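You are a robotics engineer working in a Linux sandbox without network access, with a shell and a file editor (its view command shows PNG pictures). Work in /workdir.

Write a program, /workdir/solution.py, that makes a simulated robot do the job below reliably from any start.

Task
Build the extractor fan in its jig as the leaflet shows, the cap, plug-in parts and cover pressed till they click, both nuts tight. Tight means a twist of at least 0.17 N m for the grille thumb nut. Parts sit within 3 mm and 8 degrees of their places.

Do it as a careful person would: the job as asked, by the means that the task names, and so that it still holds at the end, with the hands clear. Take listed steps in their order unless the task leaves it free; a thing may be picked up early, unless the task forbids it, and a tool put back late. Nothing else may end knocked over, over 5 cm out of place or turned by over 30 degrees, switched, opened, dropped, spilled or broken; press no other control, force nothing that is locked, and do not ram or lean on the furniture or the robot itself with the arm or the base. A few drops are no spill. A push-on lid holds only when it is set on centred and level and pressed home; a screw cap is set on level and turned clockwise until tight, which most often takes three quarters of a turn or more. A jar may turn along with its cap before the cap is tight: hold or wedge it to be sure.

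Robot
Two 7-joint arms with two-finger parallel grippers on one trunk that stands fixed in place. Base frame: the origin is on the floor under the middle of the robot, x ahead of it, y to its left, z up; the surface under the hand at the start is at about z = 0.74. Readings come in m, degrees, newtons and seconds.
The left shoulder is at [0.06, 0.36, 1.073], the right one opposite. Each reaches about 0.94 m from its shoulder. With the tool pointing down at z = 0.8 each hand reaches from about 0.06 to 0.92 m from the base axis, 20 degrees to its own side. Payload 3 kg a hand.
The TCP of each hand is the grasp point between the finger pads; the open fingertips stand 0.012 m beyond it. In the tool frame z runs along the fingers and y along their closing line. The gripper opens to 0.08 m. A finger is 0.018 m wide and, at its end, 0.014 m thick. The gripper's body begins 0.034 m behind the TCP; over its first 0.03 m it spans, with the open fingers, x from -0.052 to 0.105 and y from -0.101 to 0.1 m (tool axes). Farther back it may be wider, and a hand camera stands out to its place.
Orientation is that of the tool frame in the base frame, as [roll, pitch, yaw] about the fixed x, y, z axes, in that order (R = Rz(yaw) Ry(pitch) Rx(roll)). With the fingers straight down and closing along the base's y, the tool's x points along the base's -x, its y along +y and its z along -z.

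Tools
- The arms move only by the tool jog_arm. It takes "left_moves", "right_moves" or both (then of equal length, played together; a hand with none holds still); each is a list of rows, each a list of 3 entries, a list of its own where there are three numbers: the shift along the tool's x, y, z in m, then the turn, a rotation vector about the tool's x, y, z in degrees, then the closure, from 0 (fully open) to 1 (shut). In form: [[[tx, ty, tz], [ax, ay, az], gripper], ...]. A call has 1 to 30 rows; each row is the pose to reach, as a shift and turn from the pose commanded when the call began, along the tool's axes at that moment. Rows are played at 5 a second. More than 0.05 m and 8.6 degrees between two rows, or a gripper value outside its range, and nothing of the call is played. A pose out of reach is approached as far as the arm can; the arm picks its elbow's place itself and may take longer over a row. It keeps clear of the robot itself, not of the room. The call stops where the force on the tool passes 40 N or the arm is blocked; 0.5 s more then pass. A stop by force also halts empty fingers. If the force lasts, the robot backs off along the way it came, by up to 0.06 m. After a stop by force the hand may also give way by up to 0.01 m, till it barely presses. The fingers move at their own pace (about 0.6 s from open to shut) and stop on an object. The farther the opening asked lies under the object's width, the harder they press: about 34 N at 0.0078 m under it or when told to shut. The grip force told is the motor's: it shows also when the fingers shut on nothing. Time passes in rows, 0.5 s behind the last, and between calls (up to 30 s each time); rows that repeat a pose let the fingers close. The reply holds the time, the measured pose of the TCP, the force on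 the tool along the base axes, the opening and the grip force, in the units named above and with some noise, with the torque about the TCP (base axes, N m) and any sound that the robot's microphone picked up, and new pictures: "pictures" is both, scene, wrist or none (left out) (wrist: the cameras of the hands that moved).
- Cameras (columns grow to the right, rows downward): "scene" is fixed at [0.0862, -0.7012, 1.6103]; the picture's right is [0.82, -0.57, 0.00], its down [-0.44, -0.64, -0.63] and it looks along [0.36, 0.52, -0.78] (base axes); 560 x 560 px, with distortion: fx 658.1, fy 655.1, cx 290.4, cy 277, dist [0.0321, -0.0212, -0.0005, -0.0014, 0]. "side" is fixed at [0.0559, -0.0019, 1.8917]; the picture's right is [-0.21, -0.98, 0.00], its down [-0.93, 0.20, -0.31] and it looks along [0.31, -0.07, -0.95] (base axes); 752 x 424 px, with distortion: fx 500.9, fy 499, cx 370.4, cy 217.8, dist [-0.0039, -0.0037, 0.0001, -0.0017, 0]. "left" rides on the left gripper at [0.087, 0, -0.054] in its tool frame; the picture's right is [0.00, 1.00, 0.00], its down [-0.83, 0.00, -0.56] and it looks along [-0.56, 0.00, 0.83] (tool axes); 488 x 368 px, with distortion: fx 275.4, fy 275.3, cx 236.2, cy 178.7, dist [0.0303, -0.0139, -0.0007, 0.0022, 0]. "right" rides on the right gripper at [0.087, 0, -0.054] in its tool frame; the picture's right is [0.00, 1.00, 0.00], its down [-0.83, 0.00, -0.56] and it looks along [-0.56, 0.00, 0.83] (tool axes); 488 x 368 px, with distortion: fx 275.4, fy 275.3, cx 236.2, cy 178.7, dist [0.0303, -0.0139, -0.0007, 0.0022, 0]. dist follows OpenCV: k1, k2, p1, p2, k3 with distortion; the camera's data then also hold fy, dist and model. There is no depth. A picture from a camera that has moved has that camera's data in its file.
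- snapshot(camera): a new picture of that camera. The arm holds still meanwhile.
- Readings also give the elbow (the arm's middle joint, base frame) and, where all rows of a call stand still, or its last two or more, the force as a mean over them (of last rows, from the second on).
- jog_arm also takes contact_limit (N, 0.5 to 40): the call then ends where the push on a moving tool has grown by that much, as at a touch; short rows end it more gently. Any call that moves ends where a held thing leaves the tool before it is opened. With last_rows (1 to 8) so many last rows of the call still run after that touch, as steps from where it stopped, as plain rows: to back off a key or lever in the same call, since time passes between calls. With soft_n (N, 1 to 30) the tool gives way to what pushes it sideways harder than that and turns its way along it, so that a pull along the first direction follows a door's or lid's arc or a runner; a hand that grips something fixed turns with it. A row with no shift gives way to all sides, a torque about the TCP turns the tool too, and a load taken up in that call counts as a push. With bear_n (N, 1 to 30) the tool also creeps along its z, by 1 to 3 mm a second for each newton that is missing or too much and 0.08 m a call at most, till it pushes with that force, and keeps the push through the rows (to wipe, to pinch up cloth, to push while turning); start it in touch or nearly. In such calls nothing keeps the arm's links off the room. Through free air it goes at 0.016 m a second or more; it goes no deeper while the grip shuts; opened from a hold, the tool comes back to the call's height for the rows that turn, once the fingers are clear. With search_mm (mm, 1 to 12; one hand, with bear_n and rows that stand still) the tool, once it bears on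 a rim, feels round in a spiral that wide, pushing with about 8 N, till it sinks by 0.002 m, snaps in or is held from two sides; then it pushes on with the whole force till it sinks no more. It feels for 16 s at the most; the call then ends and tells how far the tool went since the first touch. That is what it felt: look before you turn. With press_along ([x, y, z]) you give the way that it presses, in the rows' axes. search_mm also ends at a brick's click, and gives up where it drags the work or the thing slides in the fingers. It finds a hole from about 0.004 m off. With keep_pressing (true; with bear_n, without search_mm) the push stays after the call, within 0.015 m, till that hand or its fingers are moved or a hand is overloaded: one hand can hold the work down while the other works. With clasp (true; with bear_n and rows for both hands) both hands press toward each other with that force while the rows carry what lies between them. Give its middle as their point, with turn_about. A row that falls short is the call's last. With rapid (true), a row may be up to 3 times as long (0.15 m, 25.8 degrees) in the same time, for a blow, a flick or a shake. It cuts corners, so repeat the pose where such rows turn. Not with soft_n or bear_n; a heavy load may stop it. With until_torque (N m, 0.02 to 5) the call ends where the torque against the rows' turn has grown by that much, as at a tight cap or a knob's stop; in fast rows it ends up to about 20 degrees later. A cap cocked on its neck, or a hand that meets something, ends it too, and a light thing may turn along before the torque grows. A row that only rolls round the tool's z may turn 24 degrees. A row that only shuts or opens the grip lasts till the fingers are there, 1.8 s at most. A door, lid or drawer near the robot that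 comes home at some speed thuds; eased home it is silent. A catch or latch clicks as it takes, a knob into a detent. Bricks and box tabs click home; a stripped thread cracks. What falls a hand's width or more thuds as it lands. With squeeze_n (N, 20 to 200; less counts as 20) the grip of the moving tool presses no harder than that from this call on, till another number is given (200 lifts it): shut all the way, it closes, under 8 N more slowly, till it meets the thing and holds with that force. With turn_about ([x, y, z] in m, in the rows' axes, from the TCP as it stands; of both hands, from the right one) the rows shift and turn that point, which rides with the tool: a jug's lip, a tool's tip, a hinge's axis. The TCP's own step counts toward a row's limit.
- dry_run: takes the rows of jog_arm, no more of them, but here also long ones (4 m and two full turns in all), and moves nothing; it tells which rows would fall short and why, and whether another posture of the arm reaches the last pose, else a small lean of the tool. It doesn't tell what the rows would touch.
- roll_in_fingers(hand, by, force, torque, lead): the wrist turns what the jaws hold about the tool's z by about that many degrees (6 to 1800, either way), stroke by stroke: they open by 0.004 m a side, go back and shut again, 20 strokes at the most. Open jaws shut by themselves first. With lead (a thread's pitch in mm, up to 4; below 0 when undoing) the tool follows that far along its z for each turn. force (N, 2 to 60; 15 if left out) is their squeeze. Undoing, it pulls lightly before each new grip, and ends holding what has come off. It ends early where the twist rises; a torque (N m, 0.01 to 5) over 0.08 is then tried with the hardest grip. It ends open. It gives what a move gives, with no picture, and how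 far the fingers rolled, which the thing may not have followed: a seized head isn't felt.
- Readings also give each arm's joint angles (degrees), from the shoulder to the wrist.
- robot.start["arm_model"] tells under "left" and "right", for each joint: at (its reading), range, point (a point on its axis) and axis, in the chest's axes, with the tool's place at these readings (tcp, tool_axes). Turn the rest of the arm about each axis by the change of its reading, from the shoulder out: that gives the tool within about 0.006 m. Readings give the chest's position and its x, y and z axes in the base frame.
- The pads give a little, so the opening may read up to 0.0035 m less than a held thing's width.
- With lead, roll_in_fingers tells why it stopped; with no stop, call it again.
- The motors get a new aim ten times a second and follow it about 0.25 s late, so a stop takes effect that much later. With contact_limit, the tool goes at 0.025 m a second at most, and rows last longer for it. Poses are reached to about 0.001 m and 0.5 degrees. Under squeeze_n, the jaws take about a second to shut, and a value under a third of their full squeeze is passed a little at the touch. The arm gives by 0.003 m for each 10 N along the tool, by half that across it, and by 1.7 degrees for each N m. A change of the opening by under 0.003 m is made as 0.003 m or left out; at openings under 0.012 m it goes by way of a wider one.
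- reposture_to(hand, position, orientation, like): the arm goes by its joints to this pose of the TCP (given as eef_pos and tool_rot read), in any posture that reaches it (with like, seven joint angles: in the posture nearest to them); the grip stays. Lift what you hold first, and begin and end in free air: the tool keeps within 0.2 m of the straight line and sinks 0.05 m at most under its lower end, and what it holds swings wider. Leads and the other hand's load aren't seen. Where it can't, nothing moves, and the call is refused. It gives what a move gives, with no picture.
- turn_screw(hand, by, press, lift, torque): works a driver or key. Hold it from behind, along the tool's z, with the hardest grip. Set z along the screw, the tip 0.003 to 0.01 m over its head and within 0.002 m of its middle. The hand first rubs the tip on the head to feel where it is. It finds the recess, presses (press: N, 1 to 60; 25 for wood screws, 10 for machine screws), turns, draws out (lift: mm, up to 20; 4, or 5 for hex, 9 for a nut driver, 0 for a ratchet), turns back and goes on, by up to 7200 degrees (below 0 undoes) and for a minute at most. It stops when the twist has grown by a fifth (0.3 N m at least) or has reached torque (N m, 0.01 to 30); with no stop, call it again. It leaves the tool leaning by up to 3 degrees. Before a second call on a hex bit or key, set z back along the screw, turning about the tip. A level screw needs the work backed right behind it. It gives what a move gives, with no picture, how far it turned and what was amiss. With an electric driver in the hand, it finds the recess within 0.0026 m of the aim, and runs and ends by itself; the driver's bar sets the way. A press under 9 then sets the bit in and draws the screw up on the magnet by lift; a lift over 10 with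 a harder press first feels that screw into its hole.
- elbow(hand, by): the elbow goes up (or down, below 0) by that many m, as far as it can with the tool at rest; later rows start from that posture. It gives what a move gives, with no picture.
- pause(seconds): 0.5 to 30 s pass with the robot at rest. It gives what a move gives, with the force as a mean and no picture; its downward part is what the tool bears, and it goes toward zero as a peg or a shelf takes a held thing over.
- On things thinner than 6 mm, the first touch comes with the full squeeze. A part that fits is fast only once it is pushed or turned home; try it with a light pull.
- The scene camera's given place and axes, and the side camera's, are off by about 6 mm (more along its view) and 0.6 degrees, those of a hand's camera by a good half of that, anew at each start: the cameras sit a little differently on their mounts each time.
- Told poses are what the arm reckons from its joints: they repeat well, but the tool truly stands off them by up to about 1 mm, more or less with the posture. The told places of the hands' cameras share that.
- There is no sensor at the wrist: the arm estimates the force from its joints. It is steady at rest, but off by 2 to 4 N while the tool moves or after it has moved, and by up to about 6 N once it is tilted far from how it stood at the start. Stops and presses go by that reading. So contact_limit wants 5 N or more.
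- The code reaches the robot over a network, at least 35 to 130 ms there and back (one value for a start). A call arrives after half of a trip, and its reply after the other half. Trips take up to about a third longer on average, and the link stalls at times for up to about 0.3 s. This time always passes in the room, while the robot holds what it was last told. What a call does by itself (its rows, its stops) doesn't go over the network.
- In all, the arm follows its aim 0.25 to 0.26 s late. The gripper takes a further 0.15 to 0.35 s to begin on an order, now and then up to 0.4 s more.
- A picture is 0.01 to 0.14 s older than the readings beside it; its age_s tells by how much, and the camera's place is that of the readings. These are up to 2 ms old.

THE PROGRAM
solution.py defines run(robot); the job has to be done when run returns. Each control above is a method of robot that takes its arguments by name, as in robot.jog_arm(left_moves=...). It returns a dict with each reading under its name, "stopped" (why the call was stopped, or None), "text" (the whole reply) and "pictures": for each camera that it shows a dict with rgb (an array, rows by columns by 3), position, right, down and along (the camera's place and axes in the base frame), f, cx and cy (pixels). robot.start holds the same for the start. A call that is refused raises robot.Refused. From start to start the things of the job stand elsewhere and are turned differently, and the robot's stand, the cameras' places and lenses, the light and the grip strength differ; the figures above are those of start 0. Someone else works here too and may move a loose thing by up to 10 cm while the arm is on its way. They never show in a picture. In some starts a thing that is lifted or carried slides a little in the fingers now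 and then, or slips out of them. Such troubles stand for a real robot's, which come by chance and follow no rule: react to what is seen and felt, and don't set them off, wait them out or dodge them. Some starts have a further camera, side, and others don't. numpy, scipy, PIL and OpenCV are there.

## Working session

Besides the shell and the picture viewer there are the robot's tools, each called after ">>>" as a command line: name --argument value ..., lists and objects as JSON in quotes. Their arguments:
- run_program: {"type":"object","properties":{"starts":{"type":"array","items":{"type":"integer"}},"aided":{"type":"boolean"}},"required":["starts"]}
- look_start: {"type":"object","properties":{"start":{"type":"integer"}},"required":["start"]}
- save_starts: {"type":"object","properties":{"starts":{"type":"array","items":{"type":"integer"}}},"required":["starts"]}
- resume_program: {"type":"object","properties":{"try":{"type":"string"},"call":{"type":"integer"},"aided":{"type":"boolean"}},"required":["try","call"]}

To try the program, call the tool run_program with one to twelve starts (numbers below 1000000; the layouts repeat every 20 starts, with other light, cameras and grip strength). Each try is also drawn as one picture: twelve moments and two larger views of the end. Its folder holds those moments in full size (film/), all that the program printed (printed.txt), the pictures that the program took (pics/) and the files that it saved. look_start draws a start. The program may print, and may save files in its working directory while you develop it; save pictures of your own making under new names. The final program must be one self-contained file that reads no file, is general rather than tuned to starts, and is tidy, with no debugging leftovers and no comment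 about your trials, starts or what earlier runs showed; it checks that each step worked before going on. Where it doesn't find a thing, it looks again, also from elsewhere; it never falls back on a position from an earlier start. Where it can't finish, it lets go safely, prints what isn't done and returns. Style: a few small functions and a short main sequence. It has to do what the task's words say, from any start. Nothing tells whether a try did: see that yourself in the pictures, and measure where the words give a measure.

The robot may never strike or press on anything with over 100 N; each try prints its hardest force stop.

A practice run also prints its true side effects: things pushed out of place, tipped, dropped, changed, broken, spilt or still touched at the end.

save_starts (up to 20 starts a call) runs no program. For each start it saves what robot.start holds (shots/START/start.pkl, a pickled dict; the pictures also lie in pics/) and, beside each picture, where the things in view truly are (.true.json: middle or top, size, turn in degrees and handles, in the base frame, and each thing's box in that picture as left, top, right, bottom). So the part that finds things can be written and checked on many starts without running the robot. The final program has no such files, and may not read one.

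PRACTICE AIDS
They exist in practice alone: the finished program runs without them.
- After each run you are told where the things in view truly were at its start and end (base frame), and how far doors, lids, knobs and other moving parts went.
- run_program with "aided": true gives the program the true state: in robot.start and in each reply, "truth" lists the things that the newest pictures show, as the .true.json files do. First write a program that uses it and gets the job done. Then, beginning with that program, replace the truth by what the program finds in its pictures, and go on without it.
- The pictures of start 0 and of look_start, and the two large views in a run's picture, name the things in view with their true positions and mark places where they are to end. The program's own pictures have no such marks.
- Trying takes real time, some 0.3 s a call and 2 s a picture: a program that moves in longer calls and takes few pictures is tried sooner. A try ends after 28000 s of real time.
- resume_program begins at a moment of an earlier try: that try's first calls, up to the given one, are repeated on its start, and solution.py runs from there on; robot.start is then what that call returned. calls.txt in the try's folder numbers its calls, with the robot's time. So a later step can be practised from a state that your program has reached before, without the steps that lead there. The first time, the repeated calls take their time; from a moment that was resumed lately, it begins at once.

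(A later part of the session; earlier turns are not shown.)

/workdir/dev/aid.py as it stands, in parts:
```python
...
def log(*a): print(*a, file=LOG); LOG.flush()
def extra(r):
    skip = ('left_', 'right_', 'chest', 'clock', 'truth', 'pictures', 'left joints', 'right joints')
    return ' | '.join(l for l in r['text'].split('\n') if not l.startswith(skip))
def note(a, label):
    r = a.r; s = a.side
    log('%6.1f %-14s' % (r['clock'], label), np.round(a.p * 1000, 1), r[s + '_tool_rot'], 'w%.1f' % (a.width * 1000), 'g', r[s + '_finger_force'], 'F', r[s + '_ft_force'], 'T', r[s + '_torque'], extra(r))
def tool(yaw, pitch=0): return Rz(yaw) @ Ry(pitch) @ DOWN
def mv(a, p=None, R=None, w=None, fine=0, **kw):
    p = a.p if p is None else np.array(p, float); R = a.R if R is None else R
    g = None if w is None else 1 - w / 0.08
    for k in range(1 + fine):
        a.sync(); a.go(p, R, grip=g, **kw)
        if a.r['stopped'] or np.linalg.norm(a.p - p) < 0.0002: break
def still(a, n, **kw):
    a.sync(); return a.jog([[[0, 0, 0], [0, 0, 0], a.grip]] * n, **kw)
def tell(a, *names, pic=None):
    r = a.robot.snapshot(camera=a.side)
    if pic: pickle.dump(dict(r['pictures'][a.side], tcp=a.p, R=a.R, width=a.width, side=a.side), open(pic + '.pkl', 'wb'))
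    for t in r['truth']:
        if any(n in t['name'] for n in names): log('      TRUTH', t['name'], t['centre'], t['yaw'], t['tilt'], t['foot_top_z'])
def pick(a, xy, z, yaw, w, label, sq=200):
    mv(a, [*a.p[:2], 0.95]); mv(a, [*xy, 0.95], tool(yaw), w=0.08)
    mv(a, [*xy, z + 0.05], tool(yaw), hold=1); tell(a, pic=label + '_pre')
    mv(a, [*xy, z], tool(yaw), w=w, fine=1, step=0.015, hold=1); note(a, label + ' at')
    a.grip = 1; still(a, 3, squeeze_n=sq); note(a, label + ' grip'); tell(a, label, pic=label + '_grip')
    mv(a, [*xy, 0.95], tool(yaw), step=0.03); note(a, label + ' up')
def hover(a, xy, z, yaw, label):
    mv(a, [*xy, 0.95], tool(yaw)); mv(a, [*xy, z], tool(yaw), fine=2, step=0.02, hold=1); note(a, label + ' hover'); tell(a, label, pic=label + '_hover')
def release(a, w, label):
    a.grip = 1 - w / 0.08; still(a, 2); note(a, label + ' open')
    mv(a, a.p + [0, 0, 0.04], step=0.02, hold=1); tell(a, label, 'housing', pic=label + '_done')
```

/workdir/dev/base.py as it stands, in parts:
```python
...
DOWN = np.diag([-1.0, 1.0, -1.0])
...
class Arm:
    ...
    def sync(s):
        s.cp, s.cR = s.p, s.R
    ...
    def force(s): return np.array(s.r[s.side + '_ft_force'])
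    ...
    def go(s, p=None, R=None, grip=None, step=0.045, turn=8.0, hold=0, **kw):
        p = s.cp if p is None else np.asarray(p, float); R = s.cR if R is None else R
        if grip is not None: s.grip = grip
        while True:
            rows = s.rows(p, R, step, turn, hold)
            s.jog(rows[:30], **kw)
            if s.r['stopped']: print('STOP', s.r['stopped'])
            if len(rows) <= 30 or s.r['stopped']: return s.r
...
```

```bash
cd /workdir; d=$(ls -d runs/* | tail -1); echo $d; cat $d/log.txt
```

```text
runs/007_start0
   4.4 small          [450.  100.1 999.9] [-180.0, 0.0, -180.0] w79.9 g 0.1 F [1.2, -1.4, 0.4] T [0.42, 0.13, -0.08] 
   5.5 small          [450.1 100.2 999.8] [-180.0, 0.0, -180.0] w79.9 g 0.1 F [1.2, -1.3, 0.4] T [0.41, 0.13, -0.08] 
   6.5 small          [450.1 100.2 999.8] [-180.0, 0.0, -180.0] w79.9 g 0.0 F [1.2, -1.3, 0.4] T [0.41, 0.12, -0.08] 
   7.5 small          [449.2 100.8 999.7] [-180.0, 0.0, -180.0] w79.9 g 0.0 F [1.3, -1.4, 0.4] T [0.45, 0.06, -0.1] 
   8.6 small          [449.2 100.7 999.7] [-180.0, 0.0, -180.0] w79.9 g 0.0 F [1.4, -1.6, 0.4] T [0.47, 0.07, -0.1] 
   9.6 small          [448.7  99.9 999.8] [-180.0, 0.0, -180.0] w79.9 g 0.1 F [1.5, -1.6, 0.0] T [0.47, 0.07, -0.14] 
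  10.7 small          [448.7  99.9 999.8] [-180.0, 0.0, -180.0] w79.9 g 0.0 F [1.5, -1.4, 0.0] T [0.46, 0.08, -0.13] 
  17.2 motor at       [355.3 134.2 799.6] [-179.9, 0.1, -180.0] w30.4 g 0.0 F [-1.0, 0.7, 0.1] T [0.03, -0.16, -0.05] 
  19.1 motor grip     [355.3 134.2 799.5] [-180.0, 0.1, -180.0] w5.9 g 34.3 F [-1.0, 0.4, 0.2] T [0.11, -0.14, -0.05] 
      TRUTH fan motor [0.355, 0.134, 0.775] 117.0 0 [0.74, 0.81]
  21.0 motor up       [355.1 134.3 950.3] [-180.0, 0.0, 179.9] w5.9 g 34.2 F [0.1, -0.4, -1.4] T [0.06, -0.24, -0.15] 
  26.8 motor hover    [494.3 -25.1 845.7] [-179.8, 0.2, 180.0] w5.9 g 34.2 F [-0.7, -0.5, -2.6] T [0.28, -0.06, -0.25] 
      TRUTH fan motor [0.494, -0.025, 0.821] 117.0 0 [0.786, 0.856]
  29.2 motor down     [495.  -24.8 821.4] [-179.8, 0.2, 180.0] w5.9 g 33.4 F [-0.8, -0.3, -1.1] T [0.12, -0.19, -0.17] stopped in row 8 (left hand): the force on the tool changed by as much as was asked; the commanded pose now lies on the row's line, as far along as the tool got
  30.5 motor bear     [495.6 -25.5 821.3] [-179.8, 0.3, 180.0] w5.9 g 33.5 F [-2.3, 1.7, 9.0] T [0.16, 0.08, -0.13] 
  32.8 motor open     [495.5 -25.5 821.3] [-179.8, 0.2, 180.0] w30.0 g 0.0 F [-0.9, -0.2, 0.3] T [0.09, -0.18, -0.16] 
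      TRUTH fan motor [0.495, -0.025, 0.797] 117.0 0 [0.762, 0.832]
      TRUTH fan housing [0.495, -0.05, 0.807] -90.0 0 [0.752, 0.863]
  43.8 impeller at    [374.6 336.1 769.5] [179.7, -0.1, -179.7] w39.9 g 0.1 F [-0.5, -0.1, 0.9] T [0.05, -0.09, -0.11] 
  45.2 impeller grip  [374.6 336.2 769.4] [179.7, -0.1, -179.7] w27.7 g 33.9 F [-0.3, -0.1, 0.9] T [0.05, -0.06, -0.09] 
      TRUTH fan impeller [0.375, 0.336, 0.753] -141.0 0 [0.74, 0.765]
  47.4 impeller up    [374.8 335.9 951.1] [-180.0, -0.2, -179.8] w27.7 g 33.5 F [-0.7, -1.5, -0.6] T [0.18, -0.17, -0.08] 
  53.8 impeller hover [495.  -24.9 866.3] [-179.9, -0.2, 179.9] w27.7 g 33.1 F [0.4, 0.2, -0.7] T [0.24, -0.07, -0.13] 
      TRUTH fan impeller [0.495, -0.025, 0.849] -141.0 0 [0.836, 0.862]
  55.4 imp down       [495.4 -25.1 858.3] [-179.9, -0.2, 179.9] w27.7 g 33.9 F [0.2, -0.3, -2.4] T [0.27, -0.05, -0.12] stopped in row 4 (left hand): the force on the tool changed by as much as was asked; the commanded pose now lies on the row's line, as far along as the tool got
  72.6 imp search     [495.6 -25.5 851.5] [-179.8, 0.6, 179.1] w27.1 g 34.0 F [0.9, -0.5, 7.0] T [0.3, -0.29, -0.16] the left tool went since the first touch: [0.0, -0.0001, -0.0051]
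  74.3 impeller open  [495.6 -25.6 851.5] [-179.8, 0.6, 179.0] w36.3 g 0.0 F [-1.1, -0.8, 0.2] T [0.27, -0.28, -0.16] 
      TRUTH fan impeller [0.495, -0.026, 0.835] -138.0 3 [0.819, 0.851]
      TRUTH fan housing [0.496, -0.05, 0.807] -90.0 0 [0.752, 0.863]
  83.4 cap at         [340.5 198.1 754.6] [179.8, 0.0, 179.7] w39.6 g 0.0 F [-0.5, -1.3, -0.4] T [0.3, -0.02, -0.07] 
  85.0 cap grip       [340.5 198.2 754.6] [-179.8, -0.3, 179.7] w18.8 g 33.4 F [-0.2, -1.6, 0.0] T [0.28, -0.04, -0.16] 
      TRUTH capacitor [0.632, -0.143, 0.753] -119.0 0 [0.74, 0.767]
      TRUTH shaft cap [0.341, 0.198, 0.747] 56.0 0 [0.74, 0.754]
  87.2 cap up         [340.6 199.  949.9] [179.8, -0.1, -180.0] w18.8 g 34.2 F [-0.6, -1.4, -0.7] T [0.33, -0.14, -0.2] 
  93.4 cap hover      [495.8 -24.9 849.5] [-179.9, 0.1, -179.8] w18.8 g 34.2 F [2.7, 2.4, 16.6] T [0.3, -0.23, -0.01] 
      TRUTH capacitor [0.632, -0.143, 0.753] -119.0 0 [0.74, 0.767]
      TRUTH shaft cap [0.496, -0.025, 0.842] 55.0 2 [0.835, 0.85]
  95.2 cap down       [494.1 -24.9 838.3] [179.9, -0.5, -179.9] w18.8 g 34.2 F [-0.2, -1.1, 1.4] T [0.17, -0.24, -0.09] stopped in row 5 (left hand): the force on the tool changed by as much as was asked; the commanded pose now lies on the row's line, as far along as the tool got
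 112.5 cap search     [492.8 -23.7 838.1] [-179.9, -0.3, -178.8] w18.5 g 33.6 F [2.3, -4.5, 7.1] T [0.21, -0.06, -0.16] the left tool went since the first touch: [-0.0001, 0.0011, -0.0001]
 114.3 cap open       [493.  -23.7 838.1] [-179.9, -0.3, -178.8] w35.6 g 0.0 F [0.3, -1.4, -0.4] T [0.24, -0.04, -0.19] 
      TRUTH capacitor [0.632, -0.143, 0.753] -119.0 0 [0.74, 0.767]
      TRUTH shaft cap [0.494, -0.025, 0.831] 46.0 0 [0.824, 0.838]
      TRUTH fan housing [0.494, -0.05, 0.807] -90.0 0 [0.752, 0.863]
```

```bash
cd /workdir; awk '$2>50 && $2<57' runs/007_start0/calls.txt; cat >> dev/aid.py <<'E'
_jog = Arm.jog
def jog(s, rows, **kw):
    r = _jog(s, rows, **kw)
    e = extra(r)
    if e and 'changed by as much' not in e: log('      >>', r['clock'], e)
    return r
Arm.jog = jog
def probe(a, n, dz, label, stop=32):
    a.sync()
    for k in range(n):
        a.go(a.cp - [0, 0, dz], hold=1); note(a, label)
        if a.force[2] > stop or a.r['stopped']: break
E
sed -i "s/            if s.r\['stopped'\]: print('STOP', s.r\['stopped'\])/            pass/" dev/base.py
cat > dev/e6.py <<'E'
def run(robot):
    R_ = Arm(robot, 'right'); L = Arm(robot, 'left')
    H = np.array([0.495, -0.05]); D = H + [0, 0.025]
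    probe(L, 26, 0.002, 'imp'); tell(L, 'imp', 'motor', 'hous')
    release(L, 0.036, 'impeller')
    pick(L, (0.341, 0.199), 0.755, 0, 0.04, 'shaft cap')
    hover(L, D, 0.85, 0, 'shaft cap')
    probe(L, 14, 0.0015, 'cap')
    release(L, 0.036, 'shaft cap')
E
cat dev/base.py dev/aid.py dev/e6.py > solution.py
```

```text
38 51.7 s jog_arm
39 52.7 s jog_arm
40 53.8 s jog_arm
41 53.9 s snapshot
42 55.4 s jog_arm
```

>>> resume_program --try "runs/007_start0" --call 41 --aided true

```text
start 0: the program ran to its end; ended at 122 s after 61 calls; force stops 0; side effects: none; picture: runs/008_start0/film.png
truly, at the start (base frame, m): fan motor middle [0.355, 0.134, 0.775], turned 116.0 degrees; fan impeller middle [0.375, 0.336, 0.753], turned -141.0 degrees; capacitor middle [0.632, -0.143, 0.753], turned -119.0 degrees; grille spacer middle [0.303, -0.117, 0.755], turned -3.0 degrees; grille spacer middle [0.57, -0.196, 0.755], turned 55.0 degrees; fan grille middle [0.556, 0.337, 0.749], turned -54.0 degrees; shaft cap middle [0.341, 0.199, 0.747], turned 57.0 degrees; timer module middle [0.652, -0.037, 0.748], turned 90.0 degrees; damp sensor middle [0.37, -0.089, 0.748], turned -136.0 degrees; terminal block middle [0.437, -0.427, 0.747], turned 168.0 degrees; wiring cover middle [0.609, -0.407, 0.756], turned 69.0 degrees; grille thumb nut middle [0.482, -0.241, 0.747], turned -77.0 degrees; grille thumb nut middle [0.339, -0.185, 0.747], turned 18.0 degrees; fan housing middle [0.495, -0.05, 0.807], turned -90.0 degrees; extractor fan leaflet middle [0.799, -0.172, 0.873], turned -90.0 degrees
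truly, at the end (base frame, m): fan motor middle [0.496, -0.025, 0.797], turned 117.0 degrees; fan impeller middle [0.495, -0.026, 0.81], turned -137.0 degrees; capacitor middle [0.632, -0.143, 0.753], turned -119.0 degrees; grille spacer middle [0.303, -0.117, 0.755], turned -3.0 degrees; grille spacer middle [0.57, -0.196, 0.755], turned 55.0 degrees; fan grille middle [0.556, 0.337, 0.749], turned -54.0 degrees; shaft cap middle [0.496, -0.025, 0.83], turned 56.0 degrees; timer module middle [0.652, -0.037, 0.748], turned 90.0 degrees; damp sensor middle [0.37, -0.089, 0.748], turned -136.0 degrees; terminal block middle [0.437, -0.427, 0.747], turned 168.0 degrees; wiring cover middle [0.609, -0.407, 0.756], turned 69.0 degrees; grille thumb nut middle [0.482, -0.241, 0.747], turned -77.0 degrees; grille thumb nut middle [0.339, -0.185, 0.747], turned 18.0 degrees; fan housing middle [0.495, -0.05, 0.807], turned -90.0 degrees; extractor fan leaflet middle [0.799, -0.172, 0.873], turned -90.0 degrees
```

```bash
cd /workdir; d=$(ls -d runs/* | tail -1); echo $d; cut -c1-220 $d/log.txt
```

```text
runs/008_start0
  54.9 imp            [495.  -24.8 864.8] [-179.9, -0.1, 179.9] w27.7 g 34.2 F [0.4, -0.1, -0.4] T [0.34, -0.1, -0.07] 
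  56.0 imp            [494.9 -25.  862.4] [-179.9, -0.1, 179.9] w27.7 g 34.1 F [0.0, -0.6, -0.3] T [0.26, -0.19, -0.05] 
  57.0 imp            [495.  -24.8 860.5] [-179.9, -0.1, 179.9] w27.7 g 33.6 F [-0.1, -0.1, -0.4] T [0.18, -0.11, -0.02] 
  58.1 imp            [495.2 -24.9 859.1] [-179.9, -0.1, 179.9] w27.7 g 33.8 F [-0.4, 0.3, 1.4] T [0.13, -0.15, -0.02] 
  59.1 imp            [495.2 -25.  859.1] [-179.9, -0.1, 179.9] w27.7 g 34.4 F [-1.0, 0.8, 4.5] T [0.15, -0.13, -0.03] 
  60.1 imp            [495.2 -25.3 856.9] [-179.8, -0.1, 179.9] w27.7 g 33.6 F [-0.9, 0.2, 4.5] T [0.14, -0.22, -0.12] 
  61.2 imp            [495.3 -25.5 856.5] [-179.9, -0.1, 179.9] w27.7 g 34.3 F [-2.1, 1.2, 8.4] T [0.16, -0.22, -0.15] 
  62.2 imp            [495.4 -25.8 854.7] [-179.8, 0.0, 179.9] w27.7 g 34.0 F [-0.1, 0.6, 8.8] T [0.04, -0.23, -0.13] 
  63.3 imp            [495.6 -25.6 853.9] [-179.8, 0.1, 179.9] w27.1 g 34.0 F [-0.1, 1.2, 11.2] T [0.09, -0.2, -0.15] 
  64.3 imp            [495.5 -25.7 852.5] [-179.8, 0.1, 179.9] w27.1 g 33.6 F [-1.2, 1.9, 12.7] T [0.11, -0.22, -0.15] 
  65.3 imp            [495.5 -25.7 851.8] [-179.8, 0.1, 179.9] w27.1 g 33.8 F [-2.1, 2.8, 16.0] T [0.13, -0.2, -0.15] 
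  66.4 imp            [495.6 -26.  850.3] [-179.8, 0.1, 179.9] w27.1 g 33.9 F [-1.9, 3.0, 16.0] T [0.11, -0.12, -0.11] 
  67.4 imp            [495.3 -25.8 848.1] [-179.8, 0.1, 179.9] w27.1 g 33.8 F [-2.3, 3.2, 16.5] T [0.09, -0.14, -0.19] 
  68.5 imp            [495.5 -26.1 846.3] [-179.8, 0.1, 179.9] w27.1 g 34.4 F [-2.2, 3.0, 16.6] T [0.22, -0.07, -0.16] 
  69.5 imp            [495.3 -25.9 844.6] [-179.8, 0.1, 179.9] w27.1 g 34.4 F [-2.5, 3.5, 17.3] T [0.23, -0.04, -0.13] 
  70.5 imp            [495.2 -26.1 842.2] [-179.8, 0.1, 179.9] w27.1 g 33.9 F [-2.5, 3.0, 16.3] T [0.24, -0.02, -0.09] 
  71.6 imp            [495.3 -26.1 840.4] [-179.8, 0.1, 179.9] w27.1 g 33.9 F [-2.6, 3.0, 17.1] T [0.31, 0.07, 0.01] 
  72.6 imp            [495.2 -26.1 838.2] [-179.7, 0.1, 179.9] w27.1 g 34.2 F [-2.8, 2.8, 17.0] T [0.34, -0.04, -0.04] 
  73.7 imp            [495.3 -26.  836. ] [-179.7, 0.1, 179.9] w27.1 g 34.2 F [-2.3, 2.5, 17.3] T [0.32, -0.03, -0.05] 
  74.7 imp            [495.1 -25.8 834.6] [-179.8, 0.1, 179.9] w27.1 g 33.8 F [-2.3, 2.4, 17.5] T [0.29, -0.06, -0.06] 
  75.7 imp            [495.2 -26.2 832. ] [-179.7, 0.1, 179.9] w27.1 g 33.6 F [-2.7, 2.6, 17.2] T [0.28, -0.01, -0.21] 
  76.8 imp            [495.3 -25.7 830.7] [-179.7, 0.2, 179.9] w27.1 g 33.7 F [-2.9, 2.5, 17.1] T [0.28, -0.02, -0.19] 
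  77.8 imp            [495.3 -26.2 828.5] [-179.7, 0.1, 179.9] w27.1 g 33.9 F [-3.2, 2.6, 17.0] T [0.24, -0.07, -0.13] 
  78.8 imp            [495.3 -26.2 827.1] [-179.7, 0.2, 179.9] w27.1 g 34.2 F [-4.1, 3.2, 19.5] T [0.24, -0.12, -0.09] 
  79.9 imp            [495.3 -26.2 827.1] [-179.7, 0.3, 179.9] w27.1 g 33.3 F [-5.0, 3.9, 22.2] T [0.27, -0.12, -0.09] 
  80.9 imp            [495.4 -26.2 827. ] [-179.8, 0.4, 179.9] w27.1 g 34.1 F [-6.4, 5.1, 26.4] T [0.32, -0.14, -0.09] 
      TRUTH fan motor [0.496, -0.026, 0.797] 117.0 0 [0.762, 0.832]
      TRUTH fan impeller [0.495, -0.026, 0.81] -137.0 1 [0.797, 0.824]
      TRUTH fan housing [0.495, -0.05, 0.807] -90.0 0 [0.752, 0.863]
  83.7 impeller open  [495.1 -25.9 827. ] [-179.7, 0.4, 179.9] w36.3 g 0.1 F [-0.6, -1.0, -0.1] T [0.2, -0.13, -0.09] 
      TRUTH fan impeller [0.495, -0.026, 0.81] -136.0 1 [0.797, 0.824]
      TRUTH fan housing [0.495, -0.05, 0.807] -90.0 0 [0.752, 0.863]
  93.0 shaft cap at   [341.2 198.5 755. ] [-179.9, 0.1, 179.9] w39.6 g 0.1 F [-1.1, -0.6, 1.4] T [0.13, -0.14, -0.16] 
  94.7 shaft cap grip [341.3 198.5 755.1] [179.8, -0.3, 179.9] w18.5 g 34.3 F [-1.1, -1.3, 1.8] T [0.14, -0.12, -0.17] 
      TRUTH shaft cap [0.341, 0.198, 0.747] 56.0 0 [0.74, 0.754]
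  96.8 shaft cap up   [340.  199.5 950. ] [179.9, 0.2, 179.9] w18.5 g 33.7 F [0.1, -0.9, -1.5] T [0.3, 0.06, -0.24] 
 103.0 shaft cap hover [495.4 -24.8 849.9] [179.7, 0.1, 179.8] w18.5 g 33.8 F [-0.5, -2.2, 0.0] T [0.38, -0.16, -0.16] 
      TRUTH shaft cap [0.495, -0.025, 0.842] 56.0 0 [0.835, 0.849]
 104.2 cap            [495.1 -24.9 848.7] [179.7, 0.1, 179.8] w18.5 g 34.4 F [-0.2, -2.1, 0.1] T [0.28, -0.11, -0.15] 
 105.2 cap            [495.2 -24.8 846.4] [179.7, 0.1, 179.8] w18.5 g 33.6 F [0.1, -1.9, 0.7] T [0.25, -0.15, -0.07] 
 106.3 cap            [494.9 -24.9 845.6] [179.7, 0.1, 179.8] w18.5 g 33.7 F [0.5, -1.8, 0.7] T [0.25, -0.13, 0.05] 
 107.3 cap            [495.3 -25.1 844. ] [179.7, 0.1, 179.8] w18.5 g 34.6 F [0.8, -2.3, 0.9] T [0.26, -0.15, 0.06] 
 108.3 cap            [495.2 -24.8 841.9] [179.7, 0.1, 179.8] w18.5 g 33.9 F [0.7, -2.1, 0.7] T [0.31, -0.11, 0.04] 
 109.4 cap            [495.3 -25.1 840.9] [179.7, 0.1, 179.8] w18.5 g 34.0 F [0.6, -2.0, 1.1] T [0.27, -0.02, 0.02] 
 110.4 cap            [495.4 -25.  839.5] [179.7, 0.1, 179.8] w18.5 g 34.5 F [0.2, -2.3, 1.6] T [0.32, 0.0, 0.04] 
 111.5 cap            [495.7 -25.3 839.4] [179.7, 0.2, 179.8] w18.5 g 33.5 F [-0.2, -2.0, 4.9] T [0.33, 0.01, 0.05] 
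 112.5 cap            [495.6 -25.3 839.4] [179.8, 0.2, 179.8] w18.5 g 34.3 F [0.2, -2.3, 6.9] T [0.33, 0.01, 0.05] 
 113.6 cap            [495.8 -25.6 839.2] [179.8, 0.3, 179.8] w18.5 g 33.8 F [-1.1, -0.9, 10.9] T [0.29, 0.04, -0.03] 
 114.6 cap            [495.9 -25.8 839.2] [179.8, 0.3, 179.8] w18.5 g 34.4 F [-1.7, -0.5, 12.9] T [0.32, 0.05, -0.04] 
 115.6 cap            [496.  -25.9 839.1] [179.8, 0.3, 179.8] w18.5 g 34.2 F [-2.4, 0.6, 15.2] T [0.31, 0.06, -0.04] 
 116.7 cap            [496.2 -26.1 839. ] [179.8, 0.4, 179.8] w18.5 g 34.2 F [-3.9, 1.9, 19.5] T [0.33, 0.05, -0.03] 
      >> 117.7 heard: snap
 117.7 cap            [496.  -25.9 838.3] [179.8, 0.3, 179.8] w18.5 g 34.0 F [-4.7, 3.1, 21.8] T [0.32, 0.09, -0.03] heard: snap
 120.0 shaft cap open [496.  -25.7 838.4] [179.8, 0.3, 179.8] w35.6 g 0.0 F [-0.3, -1.0, 0.7] T [0.27, -0.1, -0.08] 
      TRUTH shaft cap [0.496, -0.025, 0.83] 56.0 0 [0.823, 0.837]
      TRUTH fan housing [0.495, -0.05, 0.807] -90.0 0 [0.752, 0.863]
```

```bash
cd /workdir; cat > dev/e7.py <<'E'
def run(robot):
    a = Arm(robot, 'right'); L = Arm(robot, 'left')
    mv(L, [0.40, 0.5, 1.1])
    H = np.array([0.495, -0.05]); D = H + [0, 0.025]
    c = np.array([0.437, -0.427]); t = np.array([np.cos(np.radians(78)), np.sin(np.radians(78))])
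    R = tool(78 - 180, -30); p = np.r_[c + t * 0.009, 0.74 + 0.0165]
    mv(a, p + [0, 0, 0.1], R); mv(a, p - R[:, 2] * 0.04, R, w=0.05, hold=1); tell(a, 'term', pic='term_pre')
    mv(a, p, R, step=0.01, fine=1, hold=1); note(a, 'tilt at')
    a.grip = 1; still(a, 3); note(a, 'tilt grip'); tell(a, 'term', pic='term_tilt')
    mv(a, p + [0, 0, 0.08], R)
    R = tool(0, 52); p = np.array([0.40, -0.40, 0.74 + 0.021])
    mv(a, p + [0, 0, 0.08], tool(0, 0)); mv(a, p + [0, 0, 0.08], R); mv(a, p + [0, 0, 0.008], R, hold=1, fine=1); note(a, 'over'); tell(a, 'term', pic='term_over'); log(a.r['right_joint angles'])
    mv(a, p - [0, 0, 0.003], R, contact_limit=5, step=0.002); note(a, 'touch'); tell(a, 'term')
    a.grip = 1 - 0.045 / 0.08; still(a, 3); note(a, 'open'); tell(a, 'term', pic='term_up')
    mv(a, a.p - R[:, 2] * 0.03 + [0, 0, 0.02], R, step=0.015); mv(a, a.p + [0, 0, 0.08], R); mv(a, [0.4, -0.4, 0.87], DOWN, hold=1)
    r = robot.snapshot(camera='right'); T = {t['name']: t for t in r['truth']}['terminal block']; log(T)
    pick(a, T['centre'][:2], 0.764, 0, 0.045, 'terminal')
    hover(a, H + [0.0451, -0.069], 0.848, 0, 'terminal')
    probe(a, 16, 0.0015, 'term')
    release(a, 0.04, 'terminal')
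    pick(a, (0.632, -0.143), 0.766, 130, 0.035, 'capacitor')
    hover(a, H + [0.0141, -0.069], 0.853, 0, 'capacitor')
    probe(a, 18, 0.0015, 'capa')
    release(a, 0.035, 'capacitor')
    pick(a, (0.609, -0.407), 0.766, 69 + 90, 0.06, 'cover')
    hover(a, H + [0, -0.069], 0.872, 0, 'cover')
    probe(a, 10, 0.003, 'cover', 4); probe(a, 12, 0.0015, 'cover')
    release(a, 0.055, 'cover')
E
cat dev/base.py dev/aid.py dev/e7.py > solution.py
```

```text
(no output)
```

>>> run_program --starts '[0]' --aided true

```text
start 0: the program ran to its end; ended at 158 s after 124 calls; force stops 0; side effects: none; picture: runs/009_start0/film.png
truly, at the start (base frame, m): fan motor middle [0.355, 0.134, 0.775], turned 116.0 degrees; fan impeller middle [0.375, 0.336, 0.753], turned -141.0 degrees; capacitor middle [0.632, -0.143, 0.753], turned -119.0 degrees; grille spacer middle [0.303, -0.117, 0.755], turned -3.0 degrees; grille spacer middle [0.57, -0.196, 0.755], turned 55.0 degrees; fan grille middle [0.556, 0.337, 0.749], turned -54.0 degrees; shaft cap middle [0.341, 0.199, 0.747], turned 57.0 degrees; timer module middle [0.652, -0.037, 0.748], turned 90.0 degrees; damp sensor middle [0.37, -0.089, 0.748], turned -136.0 degrees; terminal block middle [0.437, -0.427, 0.747], turned 168.0 degrees; wiring cover middle [0.609, -0.407, 0.756], turned 69.0 degrees; grille thumb nut middle [0.482, -0.241, 0.747], turned -77.0 degrees; grille thumb nut middle [0.339, -0.185, 0.747], turned 18.0 degrees; fan housing middle [0.495, -0.05, 0.807], turned -90.0 degrees; extractor fan leaflet middle [0.799, -0.172, 0.873], turned -90.0 degrees
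truly, at the end (base frame, m): fan motor middle [0.355, 0.134, 0.775], turned 116.0 degrees; fan impeller middle [0.375, 0.336, 0.753], turned -141.0 degrees; capacitor middle [0.509, -0.119, 0.826], turned 110.0 degrees; grille spacer middle [0.303, -0.117, 0.755], turned -3.0 degrees; grille spacer middle [0.57, -0.196, 0.755], turned 55.0 degrees; fan grille middle [0.556, 0.337, 0.749], turned -54.0 degrees; shaft cap middle [0.341, 0.199, 0.747], turned 57.0 degrees; timer module middle [0.652, -0.037, 0.748], turned 90.0 degrees; damp sensor middle [0.37, -0.089, 0.748], turned -136.0 degrees; terminal block middle [0.539, -0.12, 0.825], turned -90.0 degrees; wiring cover middle [0.494, -0.119, 0.829], turned -90.0 degrees; grille thumb nut middle [0.482, -0.241, 0.747], turned -77.0 degrees; grille thumb nut middle [0.339, -0.185, 0.747], turned 18.0 degrees; fan housing middle [0.495, -0.05, 0.807], turned -90.0 degrees; extractor fan leaflet middle [0.799, -0.172, 0.873], turned -90.0 degrees
```

```bash
cd /workdir; d=$(ls -d runs/* | tail -1); echo $d; sed 's/ T \[[^]]*\]//; s/  */ /g' $d/log.txt | cut -c1-200; tail -1 $d/calls.txt
```

```text
runs/009_start0
 TRUTH terminal block [0.437, -0.427, 0.747] 168.0 90 [0.74, 0.754]
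 11.6 tilt at [ 439.9 -418.1 756.2] [-179.7, 30.0, 78.2] w50.2 g 0.1 F [-3.5, 2.1, 0.6] 
 13.2 tilt grip [ 439.8 -418.1 756.1] [179.9, 30.2, 78.0] w25.1 g 34.2 F [-2.6, 0.7, 1.8] 
 TRUTH terminal block [0.437, -0.427, 0.747] 168.0 90 [0.74, 0.754]
 22.2 over [ 400.5 -400.6 769.2] [179.6, -51.8, 180.0] w25.1 g 33.6 F [-0.4, 2.1, 0.8] 
 TRUTH terminal block [0.393, -0.401, 0.76] -90.0 8 [0.747, 0.772]
[-50.4, 44.2, 43.1, 125.5, -29.6, 80.3, 20.0]
 24.1 touch [ 400.1 -400. 762.1] [-179.7, -52.1, 180.0] w25.1 g 33.9 F [-1.8, 1.1, 1.5] stopped in row 6 (right hand): the force on the tool changed by as much as was asked; the commanded pose now lie
 TRUTH terminal block [0.392, -0.401, 0.753] -90.0 8 [0.74, 0.766]
 25.9 open [ 400.1 -400.1 762.1] [-179.7, -52.1, 180.0] w45.2 g 0.1 F [-1.7, 1.1, 1.5] 
 TRUTH terminal block [0.394, -0.401, 0.752] -90.0 0 [0.74, 0.764]
{'name': 'terminal block', 'centre': [0.394, -0.401, 0.752], 'size': [0.026, 0.014, 0.024], 'yaw': -90.0, 'tilt': 0, 'foot_top_z': [0.74, 0.764]}
 38.4 terminal at [ 393.9 -401.5 763.8] [-179.9, 0.1, 179.8] w44.9 g 0.1 F [-2.6, 0.0, 0.0] 
 40.0 terminal grip [ 394.2 -401.2 763.8] [-179.9, 0.1, 179.8] w25.1 g 33.5 F [-2.1, 0.9, -1.4] 
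 TRUTH terminal block [0.394, -0.402, 0.752] -90.0 0 [0.74, 0.764]
 42.9 terminal up [ 394.1 -401.2 950.6] [179.9, -0.1, -179.9] w25.1 g 33.7 F [-1.8, 0.2, -1.4] 
 49.3 terminal hover [ 540.4 -119.3 848.4] [-179.9, 0.3, -179.9] w25.1 g 33.8 F [-0.8, 0.4, -0.8] 
 TRUTH terminal block [0.54, -0.12, 0.833] -90.0 0 [0.821, 0.845]
 50.5 term [ 540.3 -119.1 847.4] [-179.9, 0.3, -179.9] w25.1 g 33.6 F [-2.3, 1.6, 1.6] 
 51.5 term [ 540.3 -119. 846.7] [-179.9, 0.3, 180.0] w25.1 g 33.5 F [-1.4, 0.7, 3.5] 
 52.5 term [ 540.3 -119. 846.2] [-179.9, 0.3, 180.0] w25.1 g 34.0 F [-3.0, 0.1, 7.1] 
 53.6 term [ 540.3 -119. 845.5] [-179.9, 0.3, 180.0] w25.1 g 33.8 F [-3.7, -0.4, 10.6] 
 54.6 term [ 540.4 -119. 845. ] [180.0, 0.3, 180.0] w25.1 g 33.7 F [-4.2, -0.8, 12.5] 
 55.7 term [ 540.5 -119. 844.5] [180.0, 0.3, 180.0] w25.1 g 33.7 F [-5.3, -0.1, 15.4] 
 56.7 term [ 540.7 -119. 843.8] [-179.7, -0.1, -180.0] w25.1 g 33.7 F [-5.2, 0.1, 19.6] 
 57.8 term [ 540.7 -119. 843.4] [-179.7, -0.1, 179.9] w25.1 g 34.2 F [-5.1, -0.6, 19.7] 
 >> 58.8 heard: snap
 58.8 term [ 540.6 -119. 840.7] [-179.8, -0.1, 179.9] w25.1 g 33.8 F [-6.4, 1.4, 16.9] heard: snap
 59.8 term [ 540.6 -119. 840.3] [-179.9, -0.1, 179.9] w25.1 g 34.0 F [-8.0, 1.0, 20.8] 
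 60.9 term [ 540.6 -119. 840.3] [-180.0, 0.0, 179.9] w25.1 g 33.3 F [-9.1, 0.6, 24.2] 
 61.9 term [ 540.7 -119. 840.3] [-180.0, 0.0, 179.9] w25.1 g 33.9 F [-9.9, 0.4, 27.0] 
 63.0 term [ 540.7 -119. 840.3] [-180.0, 0.0, 179.9] w25.1 g 34.1 F [-11.4, -0.1, 32.1] 
 65.2 terminal open [ 541.3 -120.4 840.6] [179.8, 0.0, 179.9] w39.6 g 0.1 F [-1.7, -1.5, 2.4] 
 TRUTH terminal block [0.541, -0.118, 0.825] -90.0 0 [0.813, 0.837]
 TRUTH fan housing [0.495, -0.049, 0.807] -90.0 0 [0.752, 0.863]
 76.2 capacitor at [ 632.2 -143.1 766.1] [180.0, -0.3, -49.9] w35.3 g 0.1 F [-1.9, 0.5, -0.5] 
 78.0 capacitor grip [ 632.2 -143.1 766. ] [180.0, -0.3, -49.9] w16.8 g 33.9 F [-1.9, 0.4, -0.6] 
 TRUTH capacitor [0.631, -0.143, 0.754] -119.0 0 [0.74, 0.767]
 80.2 capacitor up [ 631.9 -144. 950.4] [-179.9, 0.2, -49.9] w16.8 g 33.5 F [-1.1, 0.9, -2.2] 
 88.1 capacitor hover [ 509.7 -119.3 853.1] [-179.8, 0.1, -179.8] w16.8 g 33.5 F [-1.8, 1.4, -1.5] 
 TRUTH capacitor [0.51, -0.12, 0.841] 111.0 0 [0.827, 0.854]
 89.3 capa [ 509.8 -119.3 852.1] [-179.8, 0.1, -179.8] w16.8 g 34.2 F [-1.5, 1.3, -0.3] 
 90.4 capa [ 509.6 -119.5 850.4] [-179.8, 0.1, -179.8] w16.8 g 34.1 F [-1.9, 1.1, 0.0] 
 91.4 capa [ 509.5 -119.3 848.6] [-179.8, 0.1, -179.8] w16.8 g 34.5 F [-2.1, 1.5, -0.5] 
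 92.5 capa [ 509.4 -119.1 847.2] [-179.8, 0.1, -179.7] w16.8 g 34.0 F [-1.8, 2.0, -1.3] 
 93.5 capa [ 509.5 -118.9 845.9] [-179.8, 0.1, -179.8] w16.8 g 33.9 F [-2.0, 2.4, 0.1] 
 94.6 capa [ 509.5 -119.2 844. ] [-179.8, 0.1, -179.8] w16.8 g 34.3 F [0.1, 1.0, 0.5] 
 95.6 capa [ 509.5 -118.9 843. ] [-179.8, 0.1, -179.8] w16.8 g 33.7 F [0.0, 1.7, 0.5] 
 96.7 capa [ 509.5 -118.9 841.1] [-179.8, 0.1, -179.8] w16.8 g 33.8 F [-0.7, 1.1, -0.8] 
 97.7 capa [ 509.3 -119.1 840.1] [-179.8, 0.1, -179.8] w16.8 g 34.4 F [-1.2, 0.6, -0.9] 
 98.8 capa [ 509.4 -119.1 838.9] [-179.8, 0.1, -179.8] w16.8 g 33.6 F [-0.9, 0.7, 1.8] 
 99.8 capa [ 509.4 -119.1 838.8] [-179.9, 0.0, -179.8] w16.8 g 33.9 F [-2.0, 0.7, 6.1] 
 100.8 capa [ 509.5 -119.1 838.8] [-179.9, 0.0, -179.8] w16.8 g 34.1 F [-2.6, 0.4, 8.8] 
 101.9 capa [ 509.7 -119.1 838.8] [-180.0, 0.0, -179.8] w16.8 g 33.7 F [-4.4, 0.0, 14.3] 
 102.9 capa [ 509.8 -119.1 838.8] [179.9, 0.0, -179.8] w16.8 g 33.7 F [-5.0, -0.1, 17.2] 
 104.0 capa [ 510. -119. 838.4] [179.9, 0.0, -179.8] w16.8 g 33.6 F [-6.5, -0.4, 22.7] 
 105.0 capa [ 510. -118.9 838.4] [179.9, 0.1, -179.8] w16.8 g 34.2 F [-7.5, -0.8, 25.4] 
 106.0 capa [ 510. -118.9 838.3] [179.9, 0.2, -179.8] w16.8 g 33.8 F [-7.1, 0.7, 30.4] 
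 107.1 capa [ 510.3 -118.9 838.1] [179.9, 0.3, -179.7] w16.8 g 33.9 F [-6.5, 0.4, 32.8] 
 109.0 capacitor open [ 510.2 -118.9 838.1] [179.9, 0.3, -179.7] w35.0 g 0.0 F [-1.0, 0.8, 0.8] 
 TRUTH capacitor [0.51, -0.119, 0.826] 111.0 0 [0.813, 0.84]
 TRUTH fan housing [0.495, -0.05, 0.807] -90.0 0 [0.752, 0.863]
 120.6 cover at [ 609.2 -407.2 765.9] [179.8, -0.1, -20.9] w60.1 g 0.1 F [-1.1, 0.6, -0.5] 
 122.2 cover grip [ 609.8 -406.9 767. ] [-179.7, 0.1, -21.2] w40.3 g 33.3 F [-3.2, 0.7, 4.0] 
 TRUTH wiring cover [0.61, -0.408, 0.756] 69.0 0 [0.74, 0.772]
 124.4 cover up [ 608.4 -406.1 949.5] [179.8, 0.1, -21.2] w40.3 g 34.3 F [-0.6, 0.7, -1.2] 
 132.7 cover hover [ 495.1 -119.4 872.1] [179.7, -0.1, -179.8] w39.9 g 33.9 F [-1.2, 0.2, -1.1] 
 TRUTH wiring cover [0.493, -0.12, 0.861] -90.0 1 [0.845, 0.878]
 133.9 cover [ 494.7 -119.5 869.4] [179.7, -0.1, -179.8] w39.9 g 34.1 F [-1.6, 1.4, -0.7] 
 134.9 cover [ 494.9 -119.3 866.2] [179.7, -0.1, -179.8] w39.9 g 34.1 F [-0.1, 0.8, -0.8] 
 136.0 cover [ 494.9 -119.3 863.5] [179.7, -0.1, -179.8] w39.9 g 34.0 F [-1.8, 0.6, -1.1] 
 137.0 cover [ 494.7 -119.3 860.3] [179.7, -0.1, -179.8] w39.9 g 33.5 F [-2.3, 0.9, 0.4] 
 138.1 cover [ 494.7 -119.4 857.3] [179.7, -0.1, -179.8] w39.9 g 34.3 F [-1.9, 1.1, -0.6] 
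 139.1 cover [ 494.7 -119.3 854.6] [179.7, -0.1, -179.8] w39.9 g 34.2 F [-2.0, -0.1, -0.3] 
 140.1 cover [ 494.8 -119.1 851.3] [179.7, -0.1, -179.8] w39.9 g 34.9 F [-1.3, 0.2, 0.7] 
 141.2 cover [ 495.2 -118.6 848.5] [179.7, -0.1, -179.8] w39.9 g 34.4 F [-1.3, 0.8, -0.9] 
 142.2 cover [ 495.2 -118.3 845.9] [179.7, 0.0, -179.8] w39.9 g 33.8 F [-1.6, 2.1, -0.6] 
 143.2 cover [ 495.4 -119.2 842. ] [179.7, 0.0, -179.8] w39.9 g 34.0 F [1.7, 0.7, 0.2] 
 144.3 cover [ 495.5 -119.1 841. ] [179.7, 0.0, -179.8] w39.9 g 33.9 F [0.9, 1.4, 0.4] 
 145.3 cover [ 495.6 -118.9 840.8] [179.7, 0.0, -179.8] w39.9 g 33.8 F [-0.9, 0.7, 4.1] 
 146.4 cover [ 495.3 -118.9 840.6] [179.7, 0.2, -179.8] w39.9 g 34.0 F [0.8, 0.8, 7.6] 
 147.4 cover [ 495.9 -118.8 840.5] [179.7, 0.0, -179.9] w39.9 g 33.7 F [-2.4, 0.8, 9.9] 
 148.4 cover [ 495.9 -118.8 840.6] [179.6, 0.1, -179.9] w39.9 g 34.0 F [-1.2, 0.6, 11.9] 
 >> 149.5 heard: snap
 149.5 cover [ 495.7 -118.8 839.6] [179.9, 0.2, -179.9] w39.9 g 34.3 F [-1.4, 1.2, 16.7] heard: snap
 150.5 cover [ 495.8 -118.8 839.6] [179.9, 0.2, -179.9] w39.9 g 34.1 F [-2.7, 1.4, 19.4] 
 151.6 cover [ 495.8 -118.8 839.6] [179.8, 0.2, -179.9] w39.9 g 34.1 F [-4.2, 1.2, 24.7] 
 152.6 cover [ 495.8 -118.8 839.5] [179.8, 0.2, -179.9] w39.9 g 33.9 F [-5.1, 1.0, 27.6] 
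 153.7 cover [ 495.9 -118.8 839.5] [179.8, 0.3, -179.9] w39.9 g 34.4 F [-6.5, 0.2, 33.0] 
 156.0 cover open [ 495.9 -118.7 839.5] [179.9, 0.3, 180.0] w55.1 g 0.1 F [-3.7, 0.8, -0.1] 
 TRUTH wiring cover [0.494, -0.119, 0.829] -90.0 0 [0.813, 0.845]
 TRUTH fan housing [0.495, -0.05, 0.807] -90.0 0 [0.752, 0.863]
124 157.6 s snapshot
```

```bash
cd /workdir; cat > dev/e8.py <<'E'
def run(robot):
    a = Arm(robot, 'right'); L = Arm(robot, 'left')
    H = np.array([0.495, -0.05]); D = H + [0, 0.025]; S = [D + [0.049, -0.049], D - [0.049, -0.049]]
    for xy, yaw, s in (((0.303, -0.117), 0, S[0]), ((0.57, -0.196), 120, S[1])):
        pick(a, xy, 0.768, yaw, 0.03, 'spacer')
        hover(a, s, 0.897, 0, 'spacer')
        probe(a, 5, 0.002, 'sp', 6); probe(a, 12, 0.005, 'sp', 6)
        release(a, 0.025, 'spacer')
    mv(a, [0.4, -0.4, 1.0])
    pick(L, (0.556, 0.337), 0.759, 36, 0.045, 'fan grille')
    hover(L, D, 0.888, 0, 'fan grille')
    probe(L, 16, 0.002, 'gr', 8)
    release(L, 0.045, 'fan grille')
    mv(L, [0.4, 0.4, 1.0])
    pick(a, (0.482, -0.241), 0.755, 0, 0.04, 'nut')
    hover(a, S[0], 0.883, 0, 'nut')
    probe(a, 12, 0.0015, 'nut', 6); tell(a, 'nut')
    for k in range(3):
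        a.r = robot.roll_in_fingers(hand='right', by=720, force=15, torque=0.25, lead=1.0); note(a, 'roll'); tell(a, 'nut', pic='nut_%d' % k)
        log(a.r['text'][-600:])
E
cat dev/base.py dev/aid.py dev/e8.py > solution.py
```

```text
(no output)
```

>>> resume_program --try "runs/009_start0" --call 124 --aided true

```text
start 0: the program ran to its end; ended at 290 s after 110 calls; force stops 2, the hardest at 49 N; side effects: none; picture: runs/010_start0/film.png
truly, at the start (base frame, m): fan motor middle [0.355, 0.134, 0.775], turned 116.0 degrees; fan impeller middle [0.375, 0.336, 0.753], turned -141.0 degrees; capacitor middle [0.632, -0.143, 0.753], turned -119.0 degrees; grille spacer middle [0.303, -0.117, 0.755], turned -3.0 degrees; grille spacer middle [0.57, -0.196, 0.755], turned 55.0 degrees; fan grille middle [0.556, 0.337, 0.749], turned -54.0 degrees; shaft cap middle [0.341, 0.199, 0.747], turned 57.0 degrees; timer module middle [0.652, -0.037, 0.748], turned 90.0 degrees; damp sensor middle [0.37, -0.089, 0.748], turned -136.0 degrees; terminal block middle [0.437, -0.427, 0.747], turned 168.0 degrees; wiring cover middle [0.609, -0.407, 0.756], turned 69.0 degrees; grille thumb nut middle [0.482, -0.241, 0.747], turned -77.0 degrees; grille thumb nut middle [0.339, -0.185, 0.747], turned 18.0 degrees; fan housing middle [0.495, -0.05, 0.807], turned -90.0 degrees; extractor fan leaflet middle [0.799, -0.172, 0.873], turned -90.0 degrees
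truly, at the end (base frame, m): fan motor middle [0.355, 0.134, 0.775], turned 116.0 degrees; fan impeller middle [0.375, 0.336, 0.753], turned -141.0 degrees; capacitor middle [0.508, -0.118, 0.831], turned 114.0 degrees; grille spacer middle [0.543, -0.074, 0.837], turned 13.0 degrees; grille spacer middle [0.447, 0.025, 0.837], turned -66.0 degrees; fan grille middle [0.494, -0.026, 0.861], turned -91.0 degrees; shaft cap middle [0.341, 0.199, 0.747], turned 57.0 degrees; timer module middle [0.652, -0.037, 0.748], turned 90.0 degrees; damp sensor middle [0.37, -0.089, 0.748], turned -136.0 degrees; terminal block middle [0.54, -0.119, 0.831], turned -90.0 degrees; wiring cover middle [0.495, -0.118, 0.833], turned -90.0 degrees; grille thumb nut middle [0.482, -0.241, 0.747], turned -77.0 degrees; grille thumb nut middle [0.339, -0.185, 0.747], turned 18.0 degrees; fan housing middle [0.496, -0.048, 0.815], turned -91.0 degrees; extractor fan leaflet middle [0.799, -0.172, 0.873], turned -90.0 degrees
```

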